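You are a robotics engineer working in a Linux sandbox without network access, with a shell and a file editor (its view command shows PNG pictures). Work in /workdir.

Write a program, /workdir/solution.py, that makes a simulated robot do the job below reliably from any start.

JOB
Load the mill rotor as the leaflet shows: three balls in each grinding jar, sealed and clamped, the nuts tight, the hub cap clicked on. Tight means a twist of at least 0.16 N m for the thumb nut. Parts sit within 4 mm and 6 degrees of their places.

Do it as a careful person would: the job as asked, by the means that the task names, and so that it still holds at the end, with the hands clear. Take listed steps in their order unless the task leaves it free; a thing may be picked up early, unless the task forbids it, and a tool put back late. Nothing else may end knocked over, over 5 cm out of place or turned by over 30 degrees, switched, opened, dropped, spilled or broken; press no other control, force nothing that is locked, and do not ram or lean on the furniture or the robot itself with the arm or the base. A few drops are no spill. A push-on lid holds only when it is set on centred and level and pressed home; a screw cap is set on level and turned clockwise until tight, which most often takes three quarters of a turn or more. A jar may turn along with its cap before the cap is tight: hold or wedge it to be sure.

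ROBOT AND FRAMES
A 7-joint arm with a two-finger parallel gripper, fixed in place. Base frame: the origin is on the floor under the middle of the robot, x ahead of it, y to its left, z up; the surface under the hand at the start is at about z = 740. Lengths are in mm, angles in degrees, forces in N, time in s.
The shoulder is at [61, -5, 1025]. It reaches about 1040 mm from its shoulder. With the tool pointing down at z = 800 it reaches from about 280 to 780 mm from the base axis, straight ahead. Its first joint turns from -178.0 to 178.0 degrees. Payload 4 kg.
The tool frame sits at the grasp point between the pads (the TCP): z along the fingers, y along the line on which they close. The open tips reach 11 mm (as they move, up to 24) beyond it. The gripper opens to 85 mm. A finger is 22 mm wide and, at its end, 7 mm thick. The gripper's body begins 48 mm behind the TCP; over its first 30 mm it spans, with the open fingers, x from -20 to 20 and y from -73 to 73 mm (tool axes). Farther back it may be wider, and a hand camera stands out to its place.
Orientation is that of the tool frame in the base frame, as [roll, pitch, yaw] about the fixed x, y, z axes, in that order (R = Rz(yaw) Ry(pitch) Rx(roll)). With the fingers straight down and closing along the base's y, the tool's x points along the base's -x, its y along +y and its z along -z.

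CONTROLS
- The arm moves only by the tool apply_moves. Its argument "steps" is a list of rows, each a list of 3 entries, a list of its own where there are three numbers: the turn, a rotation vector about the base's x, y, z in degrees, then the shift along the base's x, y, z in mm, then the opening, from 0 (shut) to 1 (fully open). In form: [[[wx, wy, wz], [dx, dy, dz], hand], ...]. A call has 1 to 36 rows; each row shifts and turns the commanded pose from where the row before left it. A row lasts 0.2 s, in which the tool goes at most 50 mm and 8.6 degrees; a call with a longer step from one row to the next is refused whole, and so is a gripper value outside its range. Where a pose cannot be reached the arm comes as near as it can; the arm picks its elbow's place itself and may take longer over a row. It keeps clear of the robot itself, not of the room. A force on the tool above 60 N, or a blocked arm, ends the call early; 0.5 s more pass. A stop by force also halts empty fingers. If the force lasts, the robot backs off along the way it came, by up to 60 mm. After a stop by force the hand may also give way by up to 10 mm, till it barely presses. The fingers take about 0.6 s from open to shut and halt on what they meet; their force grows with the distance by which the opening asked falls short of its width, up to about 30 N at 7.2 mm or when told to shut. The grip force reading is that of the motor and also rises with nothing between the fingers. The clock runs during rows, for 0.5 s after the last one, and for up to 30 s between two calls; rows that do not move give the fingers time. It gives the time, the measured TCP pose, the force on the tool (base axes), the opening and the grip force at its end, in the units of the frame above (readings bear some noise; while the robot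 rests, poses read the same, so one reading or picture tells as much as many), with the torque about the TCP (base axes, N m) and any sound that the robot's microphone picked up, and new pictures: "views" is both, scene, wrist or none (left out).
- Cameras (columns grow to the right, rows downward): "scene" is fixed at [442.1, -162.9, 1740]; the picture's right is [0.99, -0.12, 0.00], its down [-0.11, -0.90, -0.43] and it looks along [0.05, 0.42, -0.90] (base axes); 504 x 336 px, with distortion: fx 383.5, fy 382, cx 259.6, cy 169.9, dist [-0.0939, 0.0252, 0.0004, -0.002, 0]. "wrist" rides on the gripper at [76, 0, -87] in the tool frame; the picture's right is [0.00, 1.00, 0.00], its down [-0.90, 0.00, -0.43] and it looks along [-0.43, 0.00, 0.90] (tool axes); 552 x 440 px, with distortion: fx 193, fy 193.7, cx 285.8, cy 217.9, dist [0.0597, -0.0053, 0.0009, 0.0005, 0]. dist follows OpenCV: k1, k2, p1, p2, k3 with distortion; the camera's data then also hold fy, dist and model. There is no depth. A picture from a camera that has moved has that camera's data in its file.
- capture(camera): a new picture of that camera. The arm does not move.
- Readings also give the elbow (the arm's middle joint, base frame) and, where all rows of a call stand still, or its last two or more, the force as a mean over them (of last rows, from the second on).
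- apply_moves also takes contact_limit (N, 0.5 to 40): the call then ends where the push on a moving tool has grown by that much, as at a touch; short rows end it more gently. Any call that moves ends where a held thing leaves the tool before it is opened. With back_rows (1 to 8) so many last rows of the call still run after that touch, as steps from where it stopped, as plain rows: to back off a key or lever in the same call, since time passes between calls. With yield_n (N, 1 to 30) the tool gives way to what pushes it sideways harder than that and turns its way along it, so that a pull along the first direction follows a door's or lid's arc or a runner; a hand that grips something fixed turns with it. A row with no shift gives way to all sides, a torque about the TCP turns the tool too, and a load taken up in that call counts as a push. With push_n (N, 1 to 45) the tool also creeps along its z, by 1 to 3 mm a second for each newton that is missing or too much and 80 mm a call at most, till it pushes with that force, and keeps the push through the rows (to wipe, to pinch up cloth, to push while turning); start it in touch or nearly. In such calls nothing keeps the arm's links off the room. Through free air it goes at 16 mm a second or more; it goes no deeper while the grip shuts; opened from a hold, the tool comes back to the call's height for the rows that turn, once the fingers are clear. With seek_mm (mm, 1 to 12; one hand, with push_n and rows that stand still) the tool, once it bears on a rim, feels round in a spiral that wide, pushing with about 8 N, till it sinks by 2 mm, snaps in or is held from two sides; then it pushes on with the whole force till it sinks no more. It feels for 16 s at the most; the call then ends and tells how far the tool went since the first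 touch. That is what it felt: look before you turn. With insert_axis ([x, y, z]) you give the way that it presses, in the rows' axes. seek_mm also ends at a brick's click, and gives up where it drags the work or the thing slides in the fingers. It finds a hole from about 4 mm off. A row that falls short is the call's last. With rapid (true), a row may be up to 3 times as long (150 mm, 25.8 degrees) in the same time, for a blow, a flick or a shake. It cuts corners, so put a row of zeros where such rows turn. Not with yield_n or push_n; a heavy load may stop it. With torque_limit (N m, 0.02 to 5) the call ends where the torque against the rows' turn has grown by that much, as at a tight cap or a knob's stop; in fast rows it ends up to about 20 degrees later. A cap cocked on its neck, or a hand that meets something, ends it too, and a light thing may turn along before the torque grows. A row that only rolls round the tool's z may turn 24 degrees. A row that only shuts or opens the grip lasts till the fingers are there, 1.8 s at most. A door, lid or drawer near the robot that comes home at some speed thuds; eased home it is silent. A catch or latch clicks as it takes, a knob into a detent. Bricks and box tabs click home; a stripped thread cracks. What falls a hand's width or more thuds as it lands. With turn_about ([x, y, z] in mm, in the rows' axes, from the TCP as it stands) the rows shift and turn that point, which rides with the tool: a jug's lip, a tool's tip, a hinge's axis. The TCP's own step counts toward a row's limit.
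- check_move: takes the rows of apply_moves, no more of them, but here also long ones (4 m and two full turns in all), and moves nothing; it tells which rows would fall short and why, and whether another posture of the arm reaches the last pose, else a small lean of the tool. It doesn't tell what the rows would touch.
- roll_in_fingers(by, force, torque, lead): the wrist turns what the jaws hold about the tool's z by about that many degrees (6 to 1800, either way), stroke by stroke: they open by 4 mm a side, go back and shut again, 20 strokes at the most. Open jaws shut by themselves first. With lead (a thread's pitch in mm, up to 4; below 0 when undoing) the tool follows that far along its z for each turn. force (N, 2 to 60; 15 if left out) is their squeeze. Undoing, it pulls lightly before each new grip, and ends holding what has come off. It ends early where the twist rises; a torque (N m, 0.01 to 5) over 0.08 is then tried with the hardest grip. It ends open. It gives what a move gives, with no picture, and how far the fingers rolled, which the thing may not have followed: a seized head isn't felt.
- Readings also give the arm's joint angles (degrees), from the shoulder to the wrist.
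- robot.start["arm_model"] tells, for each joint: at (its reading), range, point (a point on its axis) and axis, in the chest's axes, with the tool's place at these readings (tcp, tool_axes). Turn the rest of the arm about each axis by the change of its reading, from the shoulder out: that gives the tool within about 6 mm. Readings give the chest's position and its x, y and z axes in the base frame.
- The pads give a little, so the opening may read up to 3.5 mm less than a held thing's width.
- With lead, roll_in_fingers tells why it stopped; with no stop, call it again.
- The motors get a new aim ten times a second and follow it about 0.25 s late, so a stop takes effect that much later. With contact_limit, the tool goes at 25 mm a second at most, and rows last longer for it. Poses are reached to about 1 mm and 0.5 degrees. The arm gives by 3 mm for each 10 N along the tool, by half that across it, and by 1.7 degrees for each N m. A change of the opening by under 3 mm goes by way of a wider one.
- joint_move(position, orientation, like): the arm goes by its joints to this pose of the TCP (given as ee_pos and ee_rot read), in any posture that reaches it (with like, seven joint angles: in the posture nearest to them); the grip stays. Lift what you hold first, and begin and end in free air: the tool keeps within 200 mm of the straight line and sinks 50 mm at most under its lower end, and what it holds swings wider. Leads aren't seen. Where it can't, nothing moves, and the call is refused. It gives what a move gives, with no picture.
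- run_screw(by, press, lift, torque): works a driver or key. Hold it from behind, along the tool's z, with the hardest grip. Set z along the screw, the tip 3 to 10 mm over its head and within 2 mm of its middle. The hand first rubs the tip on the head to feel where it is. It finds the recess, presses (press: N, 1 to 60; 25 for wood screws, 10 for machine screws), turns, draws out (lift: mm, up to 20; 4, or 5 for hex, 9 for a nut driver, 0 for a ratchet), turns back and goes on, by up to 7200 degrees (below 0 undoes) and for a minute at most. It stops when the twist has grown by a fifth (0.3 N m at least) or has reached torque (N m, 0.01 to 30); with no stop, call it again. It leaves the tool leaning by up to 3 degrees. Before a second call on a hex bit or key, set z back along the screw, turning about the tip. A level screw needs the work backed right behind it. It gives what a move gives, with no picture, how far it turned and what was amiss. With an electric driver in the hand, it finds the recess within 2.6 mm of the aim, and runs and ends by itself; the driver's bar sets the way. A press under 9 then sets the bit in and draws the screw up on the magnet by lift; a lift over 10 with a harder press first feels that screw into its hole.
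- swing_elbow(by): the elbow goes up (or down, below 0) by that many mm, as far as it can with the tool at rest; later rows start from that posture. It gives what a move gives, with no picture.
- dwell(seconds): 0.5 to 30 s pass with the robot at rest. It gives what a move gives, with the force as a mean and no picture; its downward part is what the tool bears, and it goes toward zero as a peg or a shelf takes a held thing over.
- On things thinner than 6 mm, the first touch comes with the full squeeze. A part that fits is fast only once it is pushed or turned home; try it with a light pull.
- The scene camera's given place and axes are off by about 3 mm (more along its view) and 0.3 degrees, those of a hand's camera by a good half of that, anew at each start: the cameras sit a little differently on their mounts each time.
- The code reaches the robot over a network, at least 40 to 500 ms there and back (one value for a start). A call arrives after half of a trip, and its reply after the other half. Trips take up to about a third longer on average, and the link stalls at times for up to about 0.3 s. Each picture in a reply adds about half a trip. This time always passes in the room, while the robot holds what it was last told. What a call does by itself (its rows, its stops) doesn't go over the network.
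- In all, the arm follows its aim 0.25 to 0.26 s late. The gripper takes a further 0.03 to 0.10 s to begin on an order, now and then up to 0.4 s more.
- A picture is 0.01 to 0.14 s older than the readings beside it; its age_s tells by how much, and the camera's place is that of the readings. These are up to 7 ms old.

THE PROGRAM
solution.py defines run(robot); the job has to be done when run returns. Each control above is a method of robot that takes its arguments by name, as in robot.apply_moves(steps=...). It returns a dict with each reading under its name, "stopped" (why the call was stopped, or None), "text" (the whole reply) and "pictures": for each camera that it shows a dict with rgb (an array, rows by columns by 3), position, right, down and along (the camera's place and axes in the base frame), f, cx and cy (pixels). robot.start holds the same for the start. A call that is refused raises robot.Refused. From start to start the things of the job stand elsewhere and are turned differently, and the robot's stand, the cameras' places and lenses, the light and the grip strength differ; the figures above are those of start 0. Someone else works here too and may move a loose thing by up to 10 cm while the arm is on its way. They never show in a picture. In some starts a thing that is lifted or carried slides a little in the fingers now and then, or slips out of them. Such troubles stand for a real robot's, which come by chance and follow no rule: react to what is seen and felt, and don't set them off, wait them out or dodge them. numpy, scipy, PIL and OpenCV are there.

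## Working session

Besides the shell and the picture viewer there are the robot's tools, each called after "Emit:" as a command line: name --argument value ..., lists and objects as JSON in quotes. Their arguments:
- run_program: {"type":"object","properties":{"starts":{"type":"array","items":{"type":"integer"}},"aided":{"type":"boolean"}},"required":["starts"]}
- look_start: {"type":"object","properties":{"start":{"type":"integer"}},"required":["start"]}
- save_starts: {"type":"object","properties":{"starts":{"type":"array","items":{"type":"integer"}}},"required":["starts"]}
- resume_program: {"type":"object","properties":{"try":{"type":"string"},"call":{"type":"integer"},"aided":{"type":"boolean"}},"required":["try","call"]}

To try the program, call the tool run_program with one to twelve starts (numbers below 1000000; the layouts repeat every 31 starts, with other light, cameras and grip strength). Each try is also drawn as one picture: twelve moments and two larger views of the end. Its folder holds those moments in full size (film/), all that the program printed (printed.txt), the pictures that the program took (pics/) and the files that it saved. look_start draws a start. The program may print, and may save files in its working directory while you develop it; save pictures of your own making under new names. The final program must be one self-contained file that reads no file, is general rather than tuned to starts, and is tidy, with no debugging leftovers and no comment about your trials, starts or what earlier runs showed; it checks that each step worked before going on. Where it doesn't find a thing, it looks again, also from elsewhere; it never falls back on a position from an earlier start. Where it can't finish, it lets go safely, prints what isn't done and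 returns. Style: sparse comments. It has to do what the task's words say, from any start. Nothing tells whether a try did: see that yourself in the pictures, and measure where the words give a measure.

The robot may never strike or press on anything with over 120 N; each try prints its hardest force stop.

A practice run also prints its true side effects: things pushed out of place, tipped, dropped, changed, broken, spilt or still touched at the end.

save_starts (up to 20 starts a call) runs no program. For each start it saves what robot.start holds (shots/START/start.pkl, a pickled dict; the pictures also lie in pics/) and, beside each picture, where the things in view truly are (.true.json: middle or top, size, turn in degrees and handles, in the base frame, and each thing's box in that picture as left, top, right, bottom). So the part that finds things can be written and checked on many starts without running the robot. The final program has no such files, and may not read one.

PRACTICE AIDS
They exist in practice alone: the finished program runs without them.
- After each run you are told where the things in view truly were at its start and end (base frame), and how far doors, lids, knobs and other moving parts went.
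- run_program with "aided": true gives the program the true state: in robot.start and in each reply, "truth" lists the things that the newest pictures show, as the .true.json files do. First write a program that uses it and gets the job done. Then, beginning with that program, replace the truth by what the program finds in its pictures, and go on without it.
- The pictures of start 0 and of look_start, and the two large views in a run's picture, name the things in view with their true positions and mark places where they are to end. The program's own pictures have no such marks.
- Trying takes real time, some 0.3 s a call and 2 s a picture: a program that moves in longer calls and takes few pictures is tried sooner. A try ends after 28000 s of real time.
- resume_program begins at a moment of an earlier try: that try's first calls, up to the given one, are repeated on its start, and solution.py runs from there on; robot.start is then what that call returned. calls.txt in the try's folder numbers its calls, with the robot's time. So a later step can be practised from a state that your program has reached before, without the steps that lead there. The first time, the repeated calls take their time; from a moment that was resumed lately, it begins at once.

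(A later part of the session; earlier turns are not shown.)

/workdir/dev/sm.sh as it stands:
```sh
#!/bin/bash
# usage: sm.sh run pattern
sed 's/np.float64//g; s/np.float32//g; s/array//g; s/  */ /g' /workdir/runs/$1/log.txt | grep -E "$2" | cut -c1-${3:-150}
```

Emit:
run_program --starts '[26,41,42,43,44,45,46,47,48,49,50,51]'

```text
start 26: the program ran to its end; ended at 1140 s after 471 calls; force stops 0; side effects: none; picture: runs/029_start26/film.png
truly, at the start (base frame, mm): mill rotor middle [679.0, 230.0, 798.0], turned -49.0 degrees; grinding jar middle [582.0, 360.0, 767.0], turned 134.0 degrees; grinding ball middle [528.0, 392.0, 748.0], turned 115.0 degrees; grinding ball middle [525.0, 65.0, 748.0], turned -160.0 degrees; grinding ball middle [411.0, 162.0, 748.0], turned 10.0 degrees; seal ring middle [372.0, 287.0, 758.0], turned 46.0 degrees; grinding jar lid middle [484.0, 292.0, 751.0], turned 62.0 degrees; clamp bar middle [834.0, 140.0, 746.0], turned -43.0 degrees; grinding jar middle [507.0, 485.0, 767.0], turned -91.0 degrees; grinding ball middle [337.0, 230.0, 748.0], turned 98.0 degrees; grinding ball middle [627.0, -40.0, 748.0], turned -146.0 degrees; seal ring middle [431.0, 230.0, 758.0], turned 46.0 degrees; grinding jar lid middle [433.0, 395.0, 751.0], turned 44.0 degrees; clamp bar middle [847.0, 93.0, 746.0], turned -45.0 degrees; hub cap middle [692.0, -49.0, 749.0], turned -40.0 degrees; thumb nut middle [566.0, 2.0, 748.0], turned 169.0 degrees
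truly, at the end (base frame, mm): mill rotor middle [679.0, 230.0, 798.0], turned -49.0 degrees; grinding jar middle [717.0, 186.0, 791.0], turned 135.0 degrees; grinding jar lid middle [718.0, 186.0, 824.0], turned 64.0 degrees; clamp bar middle [717.0, 187.0, 841.0], turned -49.0 degrees; grinding jar middle [641.0, 275.0, 791.0], turned -138.0 degrees; seal ring middle [718.0, 186.0, 810.0], turned 45.0 degrees; grinding jar lid middle [641.0, 275.0, 824.0], turned 43.0 degrees; clamp bar middle [643.0, 274.0, 841.0], turned -49.0 degrees; hub cap middle [679.0, 230.0, 789.0], turned -41.0 degrees; thumb nut middle [609.0, 246.0, 856.0], turned -84.0 degrees; thumb nut middle [685.0, 158.0, 856.0], turned 3.0 degrees; thumb nut middle [673.0, 302.0, 856.0], turned -128.0 degrees; leaflet middle [787.0, 449.0, 873.0], turned -44.0 degrees; ball rest middle [543.0, 122.0, 744.0], turned -45.0 degrees; seal rest middle [401.0, 258.0, 750.0], turned -44.0 degrees; large crucible middle [901.0, 48.0, 760.0], turned 45.0 degrees
The rotor is loaded.

start 41: the program ran to its end; ended at 961 s after 449 calls; force stops 0; side effects: none; picture: runs/029_start41/film.png
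truly, at the start (base frame, mm): mill rotor middle [641.0, 290.0, 798.0], turned -47.0 degrees; grinding jar middle [535.0, 419.0, 767.0], turned -166.0 degrees; grinding ball middle [396.0, 195.0, 748.0], turned 171.0 degrees; grinding ball middle [588.0, 74.0, 748.0], turned 171.0 degrees; grinding ball middle [268.0, 312.0, 748.0], turned -23.0 degrees; seal ring middle [327.0, 354.0, 758.0], turned 46.0 degrees; grinding jar lid middle [489.0, 354.0, 751.0], turned 45.0 degrees; clamp bar middle [753.0, 216.0, 746.0], turned -46.0 degrees; grinding jar middle [514.0, 537.0, 767.0], turned 34.0 degrees; grinding ball middle [518.0, 190.0, 756.0], turned 45.0 degrees; grinding ball middle [493.0, 142.0, 754.0], turned 63.0 degrees; grinding ball middle [467.0, 278.0, 748.0], turned 18.0 degrees; seal ring middle [385.0, 297.0, 758.0], turned 46.0 degrees; grinding jar lid middle [393.0, 409.0, 751.0], turned 2.0 degrees; clamp bar middle [817.0, 168.0, 746.0], turned -17.0 degrees; hub cap middle [610.0, 22.0, 749.0], turned -51.0 degrees
truly, at the end (base frame, mm): mill rotor middle [641.0, 290.0, 798.0], turned -47.0 degrees; grinding jar middle [601.0, 332.0, 791.0], turned -166.0 degrees; seal ring middle [680.0, 248.0, 810.0], turned 45.0 degrees; grinding jar lid middle [602.0, 332.0, 824.0], turned 47.0 degrees; clamp bar middle [602.0, 333.0, 841.0], turned -47.0 degrees; grinding jar middle [680.0, 248.0, 791.0], turned 35.0 degrees; seal ring middle [602.0, 333.0, 810.0], turned 45.0 degrees; grinding jar lid middle [681.0, 248.0, 824.0], turned 3.0 degrees; clamp bar middle [680.0, 248.0, 841.0], turned -47.0 degrees; hub cap middle [641.0, 290.0, 789.0], turned -52.0 degrees; thumb nut middle [633.0, 362.0, 856.0], turned -54.0 degrees; thumb nut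 middle [712.0, 277.0, 856.0], turned -60.0 degrees; thumb nut middle [649.0, 218.0, 856.0], turned 163.0 degrees; thumb nut middle [570.0, 304.0, 856.0], turned -50.0 degrees; leaflet middle [806.0, 432.0, 873.0], turned -46.0 degrees; ball rest middle [507.0, 157.0, 744.0], turned -45.0 degrees
The rotor is loaded.

start 42: the program ran to its end; ended at 985 s after 443 calls; force stops 0; side effects: none; picture: runs/029_start42/film.png
truly, at the start (base frame, mm): mill rotor middle [678.0, 174.0, 798.0], turned -136.0 degrees; grinding jar middle [598.0, 340.0, 767.0], turned 111.0 degrees; grinding ball middle [553.0, 86.0, 756.0], turned 168.0 degrees; grinding ball middle [656.0, 2.0, 748.0], turned -147.0 degrees; grinding ball middle [419.0, 86.0, 748.0], turned -159.0 degrees; seal ring middle [372.0, 236.0, 758.0], turned 53.0 degrees; grinding jar lid middle [511.0, 234.0, 751.0], turned 46.0 degrees; clamp bar middle [818.0, 86.0, 746.0], turned -20.0 degrees; grinding jar middle [571.0, 454.0, 767.0], turned -102.0 degrees; grinding ball middle [495.0, 146.0, 748.0], turned -62.0 degrees; grinding ball middle [631.0, -107.0, 748.0], turned -162.0 degrees; grinding ball middle [543.0, -35.0, 748.0], turned -76.0 degrees; seal ring middle [438.0, 187.0, 758.0], turned 53.0 degrees; grinding jar lid middle [457.0, 320.0, 751.0], turned -157.0 degrees; clamp bar middle [819.0, -32.0, 746.0], turned -40.0 degrees; hub cap middle [620.0, -24.0, 749.0], turned 30.0 degrees
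truly, at the end (base frame, mm): mill rotor middle [678.0, 173.0, 798.0], turned -136.0 degrees; grinding jar middle [635.0, 133.0, 791.0], turned 107.0 degrees; seal ring middle [636.0, 133.0, 810.0], turned 25.0 degrees; grinding jar lid middle [636.0, 134.0, 824.0], turned 46.0 degrees; clamp bar middle [635.0, 133.0, 841.0], turned 44.0 degrees; grinding jar middle [720.0, 213.0, 791.0], turned -120.0 degrees; seal ring middle [720.0, 214.0, 810.0], turned 55.0 degrees; grinding jar lid middle [721.0, 214.0, 824.0], turned -158.0 degrees; clamp bar middle [719.0, 215.0, 841.0], turned 44.0 degrees; hub cap middle [678.0, 173.0, 789.0], turned 28.0 degrees; thumb nut middle [749.0, 183.0, 856.0], turned 75.0 degrees; thumb nut middle [666.0, 102.0, 856.0], turned -164.0 degrees; thumb nut middle [690.0, 245.0, 856.0], turned -69.0 degrees; thumb nut middle [606.0, 164.0, 856.0], turned 111.0 degrees; leaflet middle [836.0, 343.0, 873.0], turned -45.0 degrees; ball rest middle [552.0, 54.0, 744.0], turned -46.0 degrees
The rotor is loaded.

start 43: the program ran to its end; ended at 1296 s after 490 calls; force stops 0; side effects: none; picture: runs/029_start43/film.png
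truly, at the start (base frame, mm): mill rotor middle [699.0, 206.0, 798.0], turned -45.0 degrees; grinding jar middle [631.0, 385.0, 767.0], turned -148.0 degrees; grinding ball middle [652.0, -18.0, 748.0], turned -120.0 degrees; grinding ball middle [850.0, 103.0, 748.0], turned -129.0 degrees; seal ring middle [419.0, 270.0, 758.0], turned 29.0 degrees; grinding jar lid middle [578.0, 294.0, 751.0], turned 37.0 degrees; clamp bar middle [793.0, 104.0, 746.0], turned 137.0 degrees; grinding jar middle [552.0, 412.0, 767.0], turned -139.0 degrees; grinding ball middle [430.0, 366.0, 748.0], turned 160.0 degrees; grinding ball middle [663.0, 43.0, 748.0], turned -74.0 degrees; grinding ball middle [534.0, 159.0, 756.0], turned -160.0 degrees; seal ring middle [459.0, 199.0, 758.0], turned 29.0 degrees; grinding jar lid middle [499.0, 329.0, 751.0], turned -159.0 degrees; clamp bar middle [974.0, 85.0, 746.0], turned -139.0 degrees; hub cap middle [827.0, -2.0, 749.0], turned -143.0 degrees; thumb nut middle [686.0, -79.0, 748.0], turned 139.0 degrees
truly, at the end (base frame, mm): mill rotor middle [698.0, 207.0, 798.0], turned -45.0 degrees; grinding jar middle [658.0, 248.0, 791.0], turned -151.0 degrees; seal ring middle [739.0, 165.0, 810.0], turned 31.0 degrees; grinding jar lid middle [657.0, 248.0, 824.0], turned 35.0 degrees; clamp bar middle [739.0, 166.0, 841.0], turned 135.0 degrees; grinding jar middle [739.0, 165.0, 791.0], turned -150.0 degrees; seal ring middle [658.0, 248.0, 810.0], turned 31.0 degrees; grinding jar lid middle [739.0, 165.0, 824.0], turned -158.0 degrees; clamp bar middle [658.0, 248.0, 841.0], turned -45.0 degrees; hub cap middle [698.0, 207.0, 789.0], turned -146.0 degrees; thumb nut middle [770.0, 196.0, 856.0], turned 106.0 degrees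; thumb nut middle [709.0, 135.0, 856.0], turned 170.0 degrees; thumb nut middle [688.0, 278.0, 856.0], turned 75.0 degrees; thumb nut middle [627.0, 217.0, 856.0], turned -58.0 degrees; leaflet middle [871.0, 379.0, 873.0], turned -45.0 degrees; ball rest middle [565.0, 100.0, 744.0], turned -52.0 degrees
Trying again: the jar is not where it was seen
The rotor is loaded.

start 44: the program ran to its end; ended at 1706 s after 577 calls; force stops 0; side effects: none; picture: runs/029_start44/film.png
truly, at the start (base frame, mm): mill rotor middle [517.0, 232.0, 798.0], turned -42.0 degrees; grinding jar middle [438.0, 388.0, 767.0], turned 76.0 degrees; grinding ball middle [301.0, 130.0, 748.0], turned 180.0 degrees; grinding ball middle [317.0, 204.0, 748.0], turned 90.0 degrees; grinding ball middle [437.0, 108.0, 756.0], turned 125.0 degrees; seal ring middle [214.0, 307.0, 758.0], turned 46.0 degrees; grinding jar lid middle [364.0, 322.0, 751.0], turned -166.0 degrees; clamp bar middle [653.0, 162.0, 746.0], turned -49.0 degrees; grinding jar middle [412.0, 521.0, 767.0], turned -179.0 degrees; grinding ball middle [665.0, 59.0, 748.0], turned 39.0 degrees; grinding ball middle [374.0, 432.0, 748.0], turned -167.0 degrees; grinding ball middle [286.0, 172.0, 748.0], turned 102.0 degrees; seal ring middle [273.0, 250.0, 758.0], turned 46.0 degrees; grinding jar lid middle [277.0, 378.0, 751.0], turned 133.0 degrees; clamp bar middle [746.0, 109.0, 746.0], turned -41.0 degrees; hub cap middle [536.0, 40.0, 749.0], turned -175.0 degrees
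truly, at the end (base frame, mm): mill rotor middle [517.0, 232.0, 798.0], turned -42.0 degrees; grinding jar middle [474.0, 271.0, 791.0], turned -171.0 degrees; grinding jar lid middle [474.0, 272.0, 824.0], turned 131.0 degrees; clamp bar middle [474.0, 272.0, 841.0], turned -43.0 degrees; thumb nut middle [589.0, 225.0, 856.0], turned -151.0 degrees; thumb nut middle [506.0, -43.0, 748.0], turned 123.0 degrees; thumb nut middle [867.0, -21.0, 748.0], turned 106.0 degrees; shelf prop middle [923.0, -22.0, 782.0], turned 45.0 degrees; large crucible lid middle [814.0, -7.0, 750.0], turned 45.0 degrees; shelf prop middle [976.0, -75.0, 782.0], turned 45.0 degrees; large crucible middle [761.0, -60.0, 760.0], turned 45.0 degrees; large crucible middle [759.0, 48.0, 760.0], turned 45.0 degrees; hearth plate middle [900.0, -151.0, 750.0], turned -45.0 degrees; leaflet middle [1080.0, 29.0, 873.0], turned -45.0 degrees; large crucible lid middle [706.0, -5.0, 750.0], turned 45.0 degrees; large crucible lid middle [708.0, -113.0, 750.0], turned 45.0 degrees
Trying again: stopped in row 1: the held thing left the tool; the commanded pose is now the measured one
Trying again: stopped in row 2: the held thing left the tool; the commanded pose is now the measured one
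Trying again: stopped in row 7: the held thing left the tool; the commanded pose is now the measured one
Trying again: the fingers do not get round the thumb nut
Trying again: the fingers do not get round the thumb nut
Trying again: the arm does not reach its aim
Trying again: there is no way to take the thumb nut
Trying again: the arm does not reach its aim
Trying again: the fingers do not get round the thumb nut
Trying again: the fingers do not get round the thumb nut
Trying again: the fingers do not get round the thumb nut
Not done: thumb nut, thumb nut

start 45: the program ran to its end; ended at 1088 s after 456 calls; force stops 0; side effects: none; picture: runs/029_start45/film.png
truly, at the start (base frame, mm): mill rotor middle [679.0, 191.0, 798.0], turned -43.0 degrees; grinding jar middle [606.0, 340.0, 767.0], turned -124.0 degrees; grinding ball middle [491.0, 133.0, 748.0], turned -123.0 degrees; grinding ball middle [437.0, 55.0, 748.0], turned 32.0 degrees; grinding ball middle [346.0, 182.0, 748.0], turned -48.0 degrees; seal ring middle [380.0, 235.0, 758.0], turned 45.0 degrees; grinding jar lid middle [475.0, 256.0, 751.0], turned 45.0 degrees; clamp bar middle [790.0, 84.0, 746.0], turned 121.0 degrees; grinding jar middle [556.0, 437.0, 767.0], turned -166.0 degrees; grinding ball middle [640.0, -1.0, 748.0], turned 162.0 degrees; grinding ball middle [631.0, -124.0, 748.0], turned 98.0 degrees; grinding ball middle [436.0, 290.0, 748.0], turned 42.0 degrees; seal ring middle [438.0, 177.0, 758.0], turned 45.0 degrees; grinding jar lid middle [503.0, 347.0, 751.0], turned 37.0 degrees; clamp bar middle [945.0, 21.0, 746.0], turned 30.0 degrees; hub cap middle [517.0, -20.0, 749.0], turned -39.0 degrees
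truly, at the end (base frame, mm): mill rotor middle [678.0, 191.0, 798.0], turned -43.0 degrees; grinding jar middle [721.0, 152.0, 791.0], turned -148.0 degrees; seal ring middle [721.0, 152.0, 810.0], turned 46.0 degrees; grinding jar lid middle [720.0, 151.0, 824.0], turned 46.0 degrees; clamp bar middle [721.0, 153.0, 841.0], turned 137.0 degrees; grinding jar middle [637.0, 231.0, 791.0], turned -153.0 degrees; seal ring middle [637.0, 231.0, 810.0], turned 47.0 degrees; grinding jar lid middle [638.0, 231.0, 824.0], turned 36.0 degrees; clamp bar middle [637.0, 231.0, 841.0], turned 137.0 degrees; hub cap middle [678.0, 191.0, 789.0], turned -39.0 degrees; thumb nut middle [750.0, 183.0, 856.0], turned 30.0 degrees; thumb nut middle [692.0, 120.0, 856.0], turned 47.0 degrees; thumb nut middle [607.0, 199.0, 856.0], turned -176.0 degrees; thumb nut middle [665.0, 262.0, 856.0], turned 166.0 degrees; leaflet middle [836.0, 343.0, 873.0], turned -45.0 degrees; ball rest middle [543.0, 51.0, 744.0], turned -45.0 degrees
The rotor is loaded.

start 46: the program ran to its end; ended at 835 s after 240 calls; force stops 0; side effects: none; picture: runs/029_start46/film.png
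truly, at the start (base frame, mm): mill rotor middle [632.0, 215.0, 798.0], turned -46.0 degrees; grinding jar middle [562.0, 394.0, 767.0], turned 162.0 degrees; grinding ball middle [301.0, 207.0, 748.0], turned 169.0 degrees; grinding ball middle [535.0, 113.0, 756.0], turned 177.0 degrees; grinding ball middle [593.0, 42.0, 756.0], turned 74.0 degrees; seal ring middle [333.0, 273.0, 758.0], turned 67.0 degrees; grinding jar lid middle [478.0, 299.0, 751.0], turned 40.0 degrees; clamp bar middle [771.0, 136.0, 746.0], turned -46.0 degrees; grinding jar middle [449.0, 467.0, 767.0], turned 95.0 degrees; grinding ball middle [488.0, 20.0, 748.0], turned -74.0 degrees; grinding ball middle [427.0, 119.0, 748.0], turned -13.0 degrees; grinding ball middle [444.0, 42.0, 748.0], turned 143.0 degrees; seal ring middle [408.0, 241.0, 758.0], turned 67.0 degrees; grinding jar lid middle [417.0, 368.0, 751.0], turned 50.0 degrees; clamp bar middle [787.0, 70.0, 746.0], turned 129.0 degrees; hub cap middle [590.0, -69.0, 749.0], turned 29.0 degrees
truly, at the end (base frame, mm): mill rotor middle [632.0, 215.0, 798.0], turned -46.0 degrees; grinding jar middle [673.0, 172.0, 791.0], turned 154.0 degrees; grinding ball middle [301.0, 207.0, 748.0], turned 169.0 degrees; grinding ball middle [535.0, 113.0, 756.0], turned 177.0 degrees; seal ring middle [333.0, 273.0, 758.0], turned 67.0 degrees; grinding jar lid middle [478.0, 299.0, 751.0], turned 40.0 degrees; clamp bar middle [771.0, 136.0, 746.0], turned -46.0 degrees; grinding jar middle [449.0, 467.0, 767.0], turned 95.0 degrees; grinding ball middle [488.0, 20.0, 748.0], turned -74.0 degrees; grinding ball middle [427.0, 119.0, 748.0], turned -13.0 degrees; grinding ball middle [444.0, 42.0, 748.0], turned 143.0 degrees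; seal ring middle [408.0, 241.0, 758.0], turned 67.0 degrees; grinding jar lid middle [417.0, 368.0, 751.0], turned 50.0 degrees; clamp bar middle [787.0, 70.0, 746.0], turned 129.0 degrees; hub cap middle [632.0, 215.0, 789.0], turned 28.0 degrees; thumb nut middle [653.0, -47.0, 748.0], turned 147.0 degrees
Trying again: the jar is not where it was seen
Trying again: the fallen jar is not where it was seen
Trying again: the fallen jar is not where it was seen
Trying again: the fallen jar is not where it was seen
Trying again: there is no way to take the jar
Trying again: the fallen jar is not where it was seen
Trying again: there is no way to take the jar
Trying again: there is no way to take the jar
Trying again: no loose jar is to be seen
Not done: jar, ball, ball, ball, ball, ball, ball, seal ring, seal ring, lid, lid, clamp bar, clamp bar, thumb nut, thumb nut, thumb nut, thumb nut

start 47: the program ran to its end; ended at 1010 s after 396 calls; force stops 0; side effects: none; picture: runs/029_start47/film.png
truly, at the start (base frame, mm): mill rotor middle [558.0, 215.0, 798.0], turned -48.0 degrees; grinding jar middle [458.0, 343.0, 767.0], turned 45.0 degrees; grinding ball middle [465.0, 459.0, 748.0], turned 26.0 degrees; grinding ball middle [390.0, 109.0, 754.0], turned 69.0 degrees; grinding ball middle [477.0, 42.0, 756.0], turned -47.0 degrees; seal ring middle [287.0, 229.0, 758.0], turned 31.0 degrees; grinding jar lid middle [379.0, 282.0, 751.0], turned 43.0 degrees; clamp bar middle [702.0, 130.0, 746.0], turned 120.0 degrees; grinding jar middle [403.0, 396.0, 767.0], turned 43.0 degrees; grinding ball middle [639.0, -39.0, 748.0], turned 149.0 degrees; grinding ball middle [523.0, 410.0, 748.0], turned 148.0 degrees; grinding ball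 middle [536.0, 34.0, 748.0], turned -81.0 degrees; seal ring middle [329.0, 159.0, 758.0], turned 31.0 degrees; grinding jar lid middle [326.0, 358.0, 751.0], turned 34.0 degrees; clamp bar middle [747.0, 85.0, 746.0], turned -48.0 degrees; hub cap middle [566.0, -121.0, 749.0], turned -148.0 degrees
truly, at the end (base frame, mm): mill rotor middle [559.0, 215.0, 798.0], turned -48.0 degrees; grinding jar middle [597.0, 171.0, 791.0], turned 56.0 degrees; seal ring middle [597.0, 171.0, 810.0], turned 33.0 degrees; grinding jar lid middle [520.0, 257.0, 824.0], turned 41.0 degrees; clamp bar middle [597.0, 172.0, 841.0], turned 132.0 degrees; grinding jar middle [520.0, 258.0, 791.0], turned 43.0 degrees; seal ring middle [520.0, 258.0, 810.0], turned 30.0 degrees; grinding jar lid middle [598.0, 170.0, 824.0], turned 33.0 degrees; clamp bar middle [521.0, 259.0, 841.0], turned -48.0 degrees; hub cap middle [559.0, 215.0, 789.0], turned -146.0 degrees; thumb nut middle [552.0, 287.0, 856.0], turned -86.0 degrees; thumb nut middle [488.0, 230.0, 856.0], turned -13.0 degrees; thumb nut middle [565.0, 143.0, 856.0], turned -87.0 degrees; thumb nut middle [629.0, 200.0, 856.0], turned -76.0 degrees; leaflet middle [730.0, 379.0, 873.0], turned -45.0 degrees; ball rest middle [437.0, 90.0, 744.0], turned -45.0 degrees
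The rotor is loaded.

start 48: the program ran to its end; ended at 943 s after 395 calls; force stops 0; side effects: none; picture: runs/029_start48/film.png
truly, at the start (base frame, mm): mill rotor middle [663.0, 100.0, 798.0], turned -45.0 degrees; grinding jar middle [594.0, 248.0, 767.0], turned -98.0 degrees; grinding ball middle [700.0, -144.0, 748.0], turned 51.0 degrees; grinding ball middle [453.0, 247.0, 748.0], turned 126.0 degrees; grinding ball middle [513.0, -56.0, 754.0], turned -47.0 degrees; seal ring middle [377.0, 152.0, 758.0], turned 36.0 degrees; grinding jar lid middle [517.0, 194.0, 751.0], turned 92.0 degrees; clamp bar middle [789.0, -7.0, 746.0], turned -55.0 degrees; grinding jar middle [565.0, 380.0, 767.0], turned 60.0 degrees; grinding ball middle [378.0, 40.0, 748.0], turned -76.0 degrees; grinding ball middle [700.0, -37.0, 748.0], turned -25.0 degrees; grinding ball middle [505.0, 70.0, 748.0], turned -76.0 degrees; seal ring middle [424.0, 85.0, 758.0], turned 36.0 degrees; grinding jar lid middle [492.0, 288.0, 751.0], turned 41.0 degrees; clamp bar middle [843.0, -33.0, 746.0], turned -56.0 degrees; hub cap middle [590.0, -130.0, 749.0], turned -118.0 degrees
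truly, at the end (base frame, mm): mill rotor middle [663.0, 100.0, 798.0], turned -45.0 degrees; grinding jar middle [705.0, 60.0, 791.0], turned -92.0 degrees; seal ring middle [622.0, 142.0, 810.0], turned 33.0 degrees; grinding jar lid middle [623.0, 143.0, 824.0], turned 93.0 degrees; clamp bar middle [705.0, 60.0, 841.0], turned -45.0 degrees; grinding jar middle [623.0, 142.0, 791.0], turned 22.0 degrees; seal ring middle [704.0, 59.0, 810.0], turned 37.0 degrees; grinding jar lid middle [706.0, 60.0, 824.0], turned 43.0 degrees; clamp bar middle [621.0, 141.0, 841.0], turned -45.0 degrees; hub cap middle [663.0, 100.0, 789.0], turned -119.0 degrees; thumb nut middle [735.0, 90.0, 856.0], turned 63.0 degrees; thumb nut middle [674.0, 29.0, 856.0], turned 150.0 degrees; thumb nut middle [592.0, 111.0, 856.0], turned 51.0 degrees; thumb nut middle [653.0, 172.0, 856.0], turned -107.0 degrees; leaflet middle [832.0, 261.0, 873.0], turned -45.0 degrees; ball rest middle [527.0, -41.0, 744.0], turned -45.0 degrees
The rotor is loaded.

start 49: the program ran to its end; ended at 994 s after 442 calls; force stops 0; side effects: none; picture: runs/029_start49/film.png
truly, at the start (base frame, mm): mill rotor middle [628.0, 277.0, 798.0], turned -45.0 degrees; grinding jar middle [556.0, 414.0, 767.0], turned -43.0 degrees; grinding ball middle [272.0, 280.0, 748.0], turned -42.0 degrees; grinding ball middle [593.0, 113.0, 748.0], turned -107.0 degrees; grinding ball middle [430.0, 174.0, 756.0], turned -126.0 degrees; seal ring middle [318.0, 330.0, 758.0], turned 41.0 degrees; grinding jar lid middle [460.0, 349.0, 751.0], turned 16.0 degrees; clamp bar middle [692.0, 142.0, 746.0], turned 141.0 degrees; grinding jar middle [477.0, 499.0, 767.0], turned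 72.0 degrees; grinding ball middle [492.0, 136.0, 756.0], turned -25.0 degrees; grinding ball middle [621.0, 71.0, 748.0], turned -143.0 degrees; grinding ball middle [638.0, 39.0, 748.0], turned -133.0 degrees; seal ring middle [372.0, 268.0, 758.0], turned 41.0 degrees; grinding jar lid middle [535.0, 570.0, 751.0], turned -172.0 degrees; clamp bar middle [811.0, 107.0, 746.0], turned -48.0 degrees; hub cap middle [613.0, -23.0, 749.0], turned -112.0 degrees
truly, at the end (base frame, mm): mill rotor middle [628.0, 277.0, 798.0], turned -45.0 degrees; grinding jar middle [669.0, 236.0, 791.0], turned -32.0 degrees; seal ring middle [588.0, 318.0, 810.0], turned 40.0 degrees; grinding jar lid middle [670.0, 236.0, 824.0], turned 16.0 degrees; clamp bar middle [669.0, 236.0, 841.0], turned 135.0 degrees; grinding jar middle [588.0, 318.0, 791.0], turned 95.0 degrees; seal ring middle [669.0, 236.0, 810.0], turned 46.0 degrees; grinding jar lid middle [589.0, 319.0, 824.0], turned -171.0 degrees; clamp bar middle [588.0, 317.0, 841.0], turned -45.0 degrees; hub cap middle [628.0, 277.0, 789.0], turned -113.0 degrees; thumb nut middle [699.0, 267.0, 856.0], turned 138.0 degrees; thumb nut middle [639.0, 206.0, 856.0], turned 104.0 degrees; thumb nut middle [557.0, 288.0, 856.0], turned 115.0 degrees; thumb nut middle [617.0, 349.0, 856.0], turned 142.0 degrees; leaflet middle [797.0, 436.0, 873.0], turned -42.0 degrees; ball rest middle [491.0, 155.0, 744.0], turned -44.0 degrees
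Trying again: stopped in row 8: the held thing left the tool; the commanded pose is now the measured one
The rotor is loaded.

start 50: the program ran to its end; ended at 1304 s after 561 calls; force stops 0; side effects: none; picture: runs/029_start50/film.png
truly, at the start (base frame, mm): mill rotor middle [557.0, 277.0, 798.0], turned -45.0 degrees; grinding jar middle [485.0, 428.0, 767.0], turned 126.0 degrees; grinding ball middle [586.0, 83.0, 748.0], turned -49.0 degrees; grinding ball middle [375.0, 113.0, 748.0], turned -114.0 degrees; grinding ball middle [630.0, 106.0, 748.0], turned 94.0 degrees; seal ring middle [268.0, 311.0, 758.0], turned 50.0 degrees; grinding jar lid middle [366.0, 340.0, 751.0], turned 57.0 degrees; clamp bar middle [687.0, 172.0, 746.0], turned 118.0 degrees; grinding jar middle [438.0, 549.0, 767.0], turned 122.0 degrees; grinding ball middle [660.0, 55.0, 748.0], turned -48.0 degrees; grinding ball middle [495.0, 41.0, 748.0], turned 20.0 degrees; grinding ball middle [208.0, 335.0, 748.0], turned -120.0 degrees; seal ring middle [331.0, 258.0, 758.0], turned 50.0 degrees; grinding jar lid middle [339.0, 449.0, 751.0], turned 111.0 degrees; clamp bar middle [739.0, 110.0, 746.0], turned -34.0 degrees; hub cap middle [525.0, 104.0, 749.0], turned 165.0 degrees
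truly, at the end (base frame, mm): mill rotor middle [557.0, 277.0, 798.0], turned -45.0 degrees; grinding jar middle [599.0, 236.0, 791.0], turned 154.0 degrees; seal ring middle [517.0, 320.0, 810.0], turned 53.0 degrees; grinding jar lid middle [601.0, 237.0, 824.0], turned 58.0 degrees; clamp bar middle [599.0, 236.0, 841.0], turned 135.0 degrees; grinding jar middle [517.0, 319.0, 791.0], turned 81.0 degrees; seal ring middle [599.0, 235.0, 810.0], turned 49.0 degrees; grinding jar lid middle [517.0, 320.0, 824.0], turned -41.0 degrees; clamp bar middle [517.0, 318.0, 841.0], turned -45.0 degrees; hub cap middle [557.0, 277.0, 789.0], turned 167.0 degrees; thumb nut middle [568.0, 206.0, 856.0], turned 66.0 degrees; thumb nut middle [547.0, 349.0, 856.0], turned -168.0 degrees; thumb nut middle [486.0, 288.0, 856.0], turned 112.0 degrees; thumb nut middle [629.0, 266.0, 856.0], turned -116.0 degrees; leaflet middle [730.0, 449.0, 873.0], turned -45.0 degrees; ball rest middle [437.0, 157.0, 744.0], turned -45.0 degrees
Trying again: the lid has slipped
Trying again: stopped in row 3: the held thing left the tool; the commanded pose is now the measured one
Trying again: stopped in row 12: the held thing left the tool; the commanded pose is now the measured one
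Trying again: the fingers do not get round the lid
Trying again: the thumb nut has shifted in the fingers
The rotor is loaded.

start 51: the program ran to its end; ended at 992 s after 458 calls; force stops 0; side effects: none; picture: runs/029_start51/film.png
truly, at the start (base frame, mm): mill rotor middle [567.0, 288.0, 798.0], turned -52.0 degrees; grinding jar middle [461.0, 405.0, 767.0], turned 45.0 degrees; grinding ball middle [477.0, 27.0, 748.0], turned -152.0 degrees; grinding ball middle [398.0, 331.0, 748.0], turned -127.0 degrees; grinding ball middle [469.0, 77.0, 748.0], turned -123.0 degrees; seal ring middle [272.0, 362.0, 758.0], turned 40.0 degrees; grinding jar lid middle [400.0, 498.0, 751.0], turned -135.0 degrees; clamp bar middle [702.0, 196.0, 746.0], turned -52.0 degrees; grinding jar middle [475.0, 569.0, 767.0], turned 67.0 degrees; grinding ball middle [219.0, 311.0, 748.0], turned 170.0 degrees; grinding ball middle [522.0, 41.0, 748.0], turned -12.0 degrees; grinding ball middle [380.0, 196.0, 756.0], turned 106.0 degrees; seal ring middle [324.0, 299.0, 758.0], turned 40.0 degrees; grinding jar lid middle [345.0, 421.0, 751.0], turned 32.0 degrees; clamp bar middle [714.0, 111.0, 746.0], turned -44.0 degrees; hub cap middle [654.0, 44.0, 749.0], turned -168.0 degrees
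truly, at the end (base frame, mm): mill rotor middle [568.0, 289.0, 798.0], turned -52.0 degrees; grinding jar middle [604.0, 244.0, 791.0], turned 49.0 degrees; seal ring middle [604.0, 243.0, 810.0], turned 40.0 degrees; grinding jar lid middle [604.0, 243.0, 824.0], turned -136.0 degrees; clamp bar middle [603.0, 244.0, 841.0], turned -52.0 degrees; grinding jar middle [532.0, 335.0, 791.0], turned 30.0 degrees; seal ring middle [532.0, 334.0, 810.0], turned 42.0 degrees; grinding jar lid middle [532.0, 335.0, 824.0], turned 28.0 degrees; clamp bar middle [533.0, 335.0, 841.0], turned -52.0 degrees; hub cap middle [568.0, 289.0, 789.0], turned -168.0 degrees; thumb nut middle [637.0, 269.0, 856.0], turned -47.0 degrees; thumb nut middle [566.0, 361.0, 856.0], turned 114.0 degrees; thumb nut middle [569.0, 216.0, 856.0], turned 146.0 degrees; thumb nut middle [498.0, 308.0, 856.0], turned -9.0 degrees; leaflet middle [730.0, 449.0, 873.0], turned -45.0 degrees; ball rest middle [440.0, 169.0, 744.0], turned -50.0 degrees
Trying again: the jar has shifted in the fingers
Trying again: the thumb nut has slipped
Trying again: stopped in row 3: the held thing left the tool; the commanded pose is now the measured one
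The rotor is loaded.
```

```bash
cd /workdir/dev; ./sm.sh 029_start46 "TROUBLE|^ jar|hover jar|bench|RIGHT|anyhow jar|PLAN jar|fresh|hover t" 170 | head -44; ./sm.sh 029_start43 "TROUBLE|^ jar|hover jar" 170
```

```text
 jar 0.55[562. 394. 740.] 0.23[755. -95. 740.] 0.14[ 755. -195. 740.] 
[10 bench t=36 call 13]
[11 hover t=56 call 14]
PLAN jar (-58.0, 0.0) 1.1 False (52, 18, 14, 0, 0, 0) 18 11
[14 hover t=77 call 28]
hover jar [561.57 393.77 740. ] [(([-0.09, -0.52, 0. ]), 0.86)] 0.86
PLAN jar (58.0, 0.0) 1.0 False (52, 18, 14, 0, 0, 0) 12 11
[17 hover t=100 call 42]
hover jar [754.89 -94.55 740. ] [(([14.24, 3.15, 0. ]), 0.15)] 0.15
TROUBLE the jar is not where it was seen 
fresh jar [760.15 -93.06 740. ] 0.7594276
anyhow jar [760.15 -93.06 740. ] 0.28/133/-61 0.26/153/5 0.25/88/-163 0.24/89/-177 0.23/132/-50 0.22/53/123
fresh jar [364.15 420.94 740. ] 0.4239281
anyhow jar [364.15 420.94 740. ] 0.39/131/154 0.32/123/-179 0.31/95/-140 0.30/42/172 0.28/91/135 0.27/90/135
fresh jar [698.15 152.94 740. ] 0.20132616
anyhow jar [698.15 152.94 740. ] 0.51/177/34 0.38/3/-33 0.33/91/3 0.33/159/-6 0.32/155/-63 0.32/89/26
fresh jar [ 718.15 -105.06 740. ] 0.15615647
anyhow jar [ 718.15 -105.06 740. ] 0.25/179/-31 0.22/24/46 0.22/102/26 0.21/95/7 0.20/92/110 0.20/21/-15
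fresh jar [1094.15 -45.06 740. ] 0.121678226
anyhow jar [1094.15 -45.06 740. ] 0.58/90/-45 0.53/23/-104 0.52/17/84 0.50/48/-65 0.50/46/-66 0.48/21/-121
 jar 0.28[742. -63. 792.]133 0.28[401. 401. 791.]131 
[27 bench t=140 call 58]
anyhow jar [752.13 -80.09 740. ] 0.19/177/161 0.17/154/-58 0.17/155/-113 0.14/93/-61 0.14/5/32 0.13/130/-125
TROUBLE the fallen jar is not where it was seen 
anyhow jar [448.76 466.92 740. ] 0.63/1/-146 0.48/176/95 0.37/19/-91 0.34/22/-79 0.29/155/115 0.29/49/-73
fresh jar [356.04 413.01 740. ] 1.0
anyhow jar [356.04 413.01 740. ] 0.39/89/-46 0.35/90/137 0.24/160/-146 0.15/95/-70 0.15/139/-86 0.14/146/-23
fresh jar [ 936.04 -304.99 740. ] 1.0
anyhow jar [ 936.04 -304.99 740. ] 0.41/47/-62 0.39/132/-72 0.34/135/-55 0.32/127/-87 0.31/87/-43 0.29/49/-133
 jar 0.41[ 912. -309. 759.]47 0.26[449. 467. 740.] 
[45 bench t=237 call 82]
anyhow jar [ 921.17 -326.63 740. ] 0.28/95/45 0.22/94/43 0.20/154/-65 0.19/156/-147 0.19/27/-31 0.18/51/-40
TROUBLE the fallen jar is not where it was seen 
anyhow jar [449.11 466.54 740. ] 0.47/1/-146 0.44/7/-63 0.25/86/127 0.23/133/92 0.22/91/117 0.22/55/-85
fresh jar [354.19 411. 740. ] 1.0
anyhow jar [354.19 411. 740. ] 0.26/136/-45 0.19/131/160 0.18/132/153 0.15/131/113 0.14/87/133 0.13/88/134
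fresh jar [604.19 645. 740. ] 0.99581736
anyhow jar [604.19 645. 740. ] 0.31/45/11 0.31/97/49 0.31/49/15 0.30/89/44 0.28/35/-10 0.28/30/-44
fresh jar [610.19 613. 740. ] 0.9322852
anyhow jar [610.19 613. 740. ] 0.16/63/130 0.13/83/149 0.11/154/82 0.11/97/45 0.10/153/81 0.10/125/-36
fresh jar [760.19 -93. 740. ] 0.78359854
anyhow jar [760.19 -93. 740. ] 0.22/149/-50 0.22/89/58 0.21/91/176 0.19/92/143 0.19/176/-95 0.18/156/-119
fresh jar [344.19 389. 740. ] 0.35703602
anyhow jar [344.19 389. 740. ] 0.21/136/-46 0.14/129/105 0.11/95/-141 0.11/86/137 0.11/86/40 0.11/100/-146
 jar 0.56[631. 385. 740.] 0.50[553. 412. 740.] 0.15[ 825. -195. 740.] 
hover jar [631.41 385.29 740. ] []
TROUBLE the jar is not where it was seen 
 jar 0.59[644. 333. 740.] 0.52[552. 412. 740.] 
hover jar [552.35 412.17 740. ] [(([ 0.03, -0.47, 0. ]), 0.91)] 0.91
hover jar [643.57 333.06 740. ] [(([ 0.03, -0.37, -0. ]), 0.92)] 0.92
```

```bash
cd /workdir/dev; ./sm.sh 029_start44 "TROUBLE|^ thumb|hover thumb|bench|RIGHT|PLAN thumb|close|TEXT" 170 | tail -62 | head -50
```

```text
[98 close t=1001 call 369]
PLAN thumb nut (58.0, 43.0) 15.0 False (28.5, 3, 14, 24, 0, 0) -46 176
hover thumb nut [867.15 -21.11 740. ] [(([-0.25, 0.24, 0. ]), 0.94)]
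TROUBLE the fingers do not get round the thumb nut 
 thumb nut 0.99[867. -21. 740.] 0.98[506. -43. 740.]
[114 bench t=1074 call 395]
[115 close t=1091 call 396]
[116 close t=1096 call 397]
[117 close t=1100 call 398]
PLAN thumb nut (58.0, 43.0) 15.0 False (28.5, 3, 14, 24, 0, 0) -47 176
hover thumb nut [867.06 -21.24 740. ] [(([-0.23, -0.01, 0. ]), 1.0)]
TROUBLE the fingers do not get round the thumb nut 
 thumb nut 0.99[867. -21. 740.] 0.91[506. -43. 740.]
[133 bench t=1165 call 422]
[134 close t=1183 call 423]
[135 close t=1187 call 424]
[136 close t=1192 call 425]
PLAN thumb nut (58.0, 43.0) 24.0 True (28.5, 3, 14, 32, 0, 0) -57 -57
hover thumb nut [867.15 -21.33 740. ] [(([-0.32, 0.42, 0. ]), 1.0)]
 TEXT 427 ['out of reach, approached as far as the arm can: row 7 (row 7: joint 4 at its end (1 is at the shoulder); short by 18.0 mm and 8.0 degrees)']
TROUBLE the arm does not reach its aim 
 thumb nut 0.99[868. -21. 740.] 0.95[506. -42. 740.]
[152 bench t=1266 call 448]
[153 close t=1283 call 449]
[154 close t=1288 call 450]
[155 close t=1293 call 451]
TROUBLE there is no way to take the thumb nut 
 thumb nut 1.00[867. -21. 740.] 0.93[506. -43. 740.]
[170 bench t=1356 call 472]
[171 close t=1374 call 473]
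[172 close t=1378 call 474]
[173 close t=1383 call 475]
PLAN thumb nut (58.0, 43.0) 28.0 True (28.5, 3, 14, 32, 0, 0) -56 -58
hover thumb nut [867.12 -21.11 740. ] [(([-0.08, 0.07, 0. ]), 0.98)]
 TEXT 478 ['out of reach, approached as far as the arm can: row 3 (row 3: joint 4 at its end (1 is at the shoulder); short by 4.0 mm and 0.0 degrees)']
TROUBLE the arm does not reach its aim 
 TEXT 482 ['out of reach, approached as far as the arm can: row 6 (row 6: joint 6 at its end (1 is at the shoulder); short by 16.0 mm and 0.0 degrees)']
 TEXT 497 ["out of reach, approached as far as the arm can: row 4 (row 4: the arm would meet the robot's body; short by 17.0 mm and 7.0 degrees)"]
 thumb nut 0.99[867. -21. 740.] 0.98[505. -42. 740.]
[189 bench t=1464 call 500]
[190 close t=1481 call 501]
[191 close t=1486 call 502]
[192 close t=1491 call 503]
PLAN thumb nut (58.0, 43.0) 32.3 True (28.5, 3, 14, 32, 0, 0) -56 -33
hover thumb nut [866.9 -21.11 740. ] [(([-0.04, 0.08, 0. ]), 1.0)]
TROUBLE the fingers do not get round the thumb nut 
 thumb nut 0.99[867. -21. 740.] 0.96[506. -43. 740.]
[208 bench t=1564 call 527]
[209 close t=1581 call 528]
[210 close t=1585 call 529]
```

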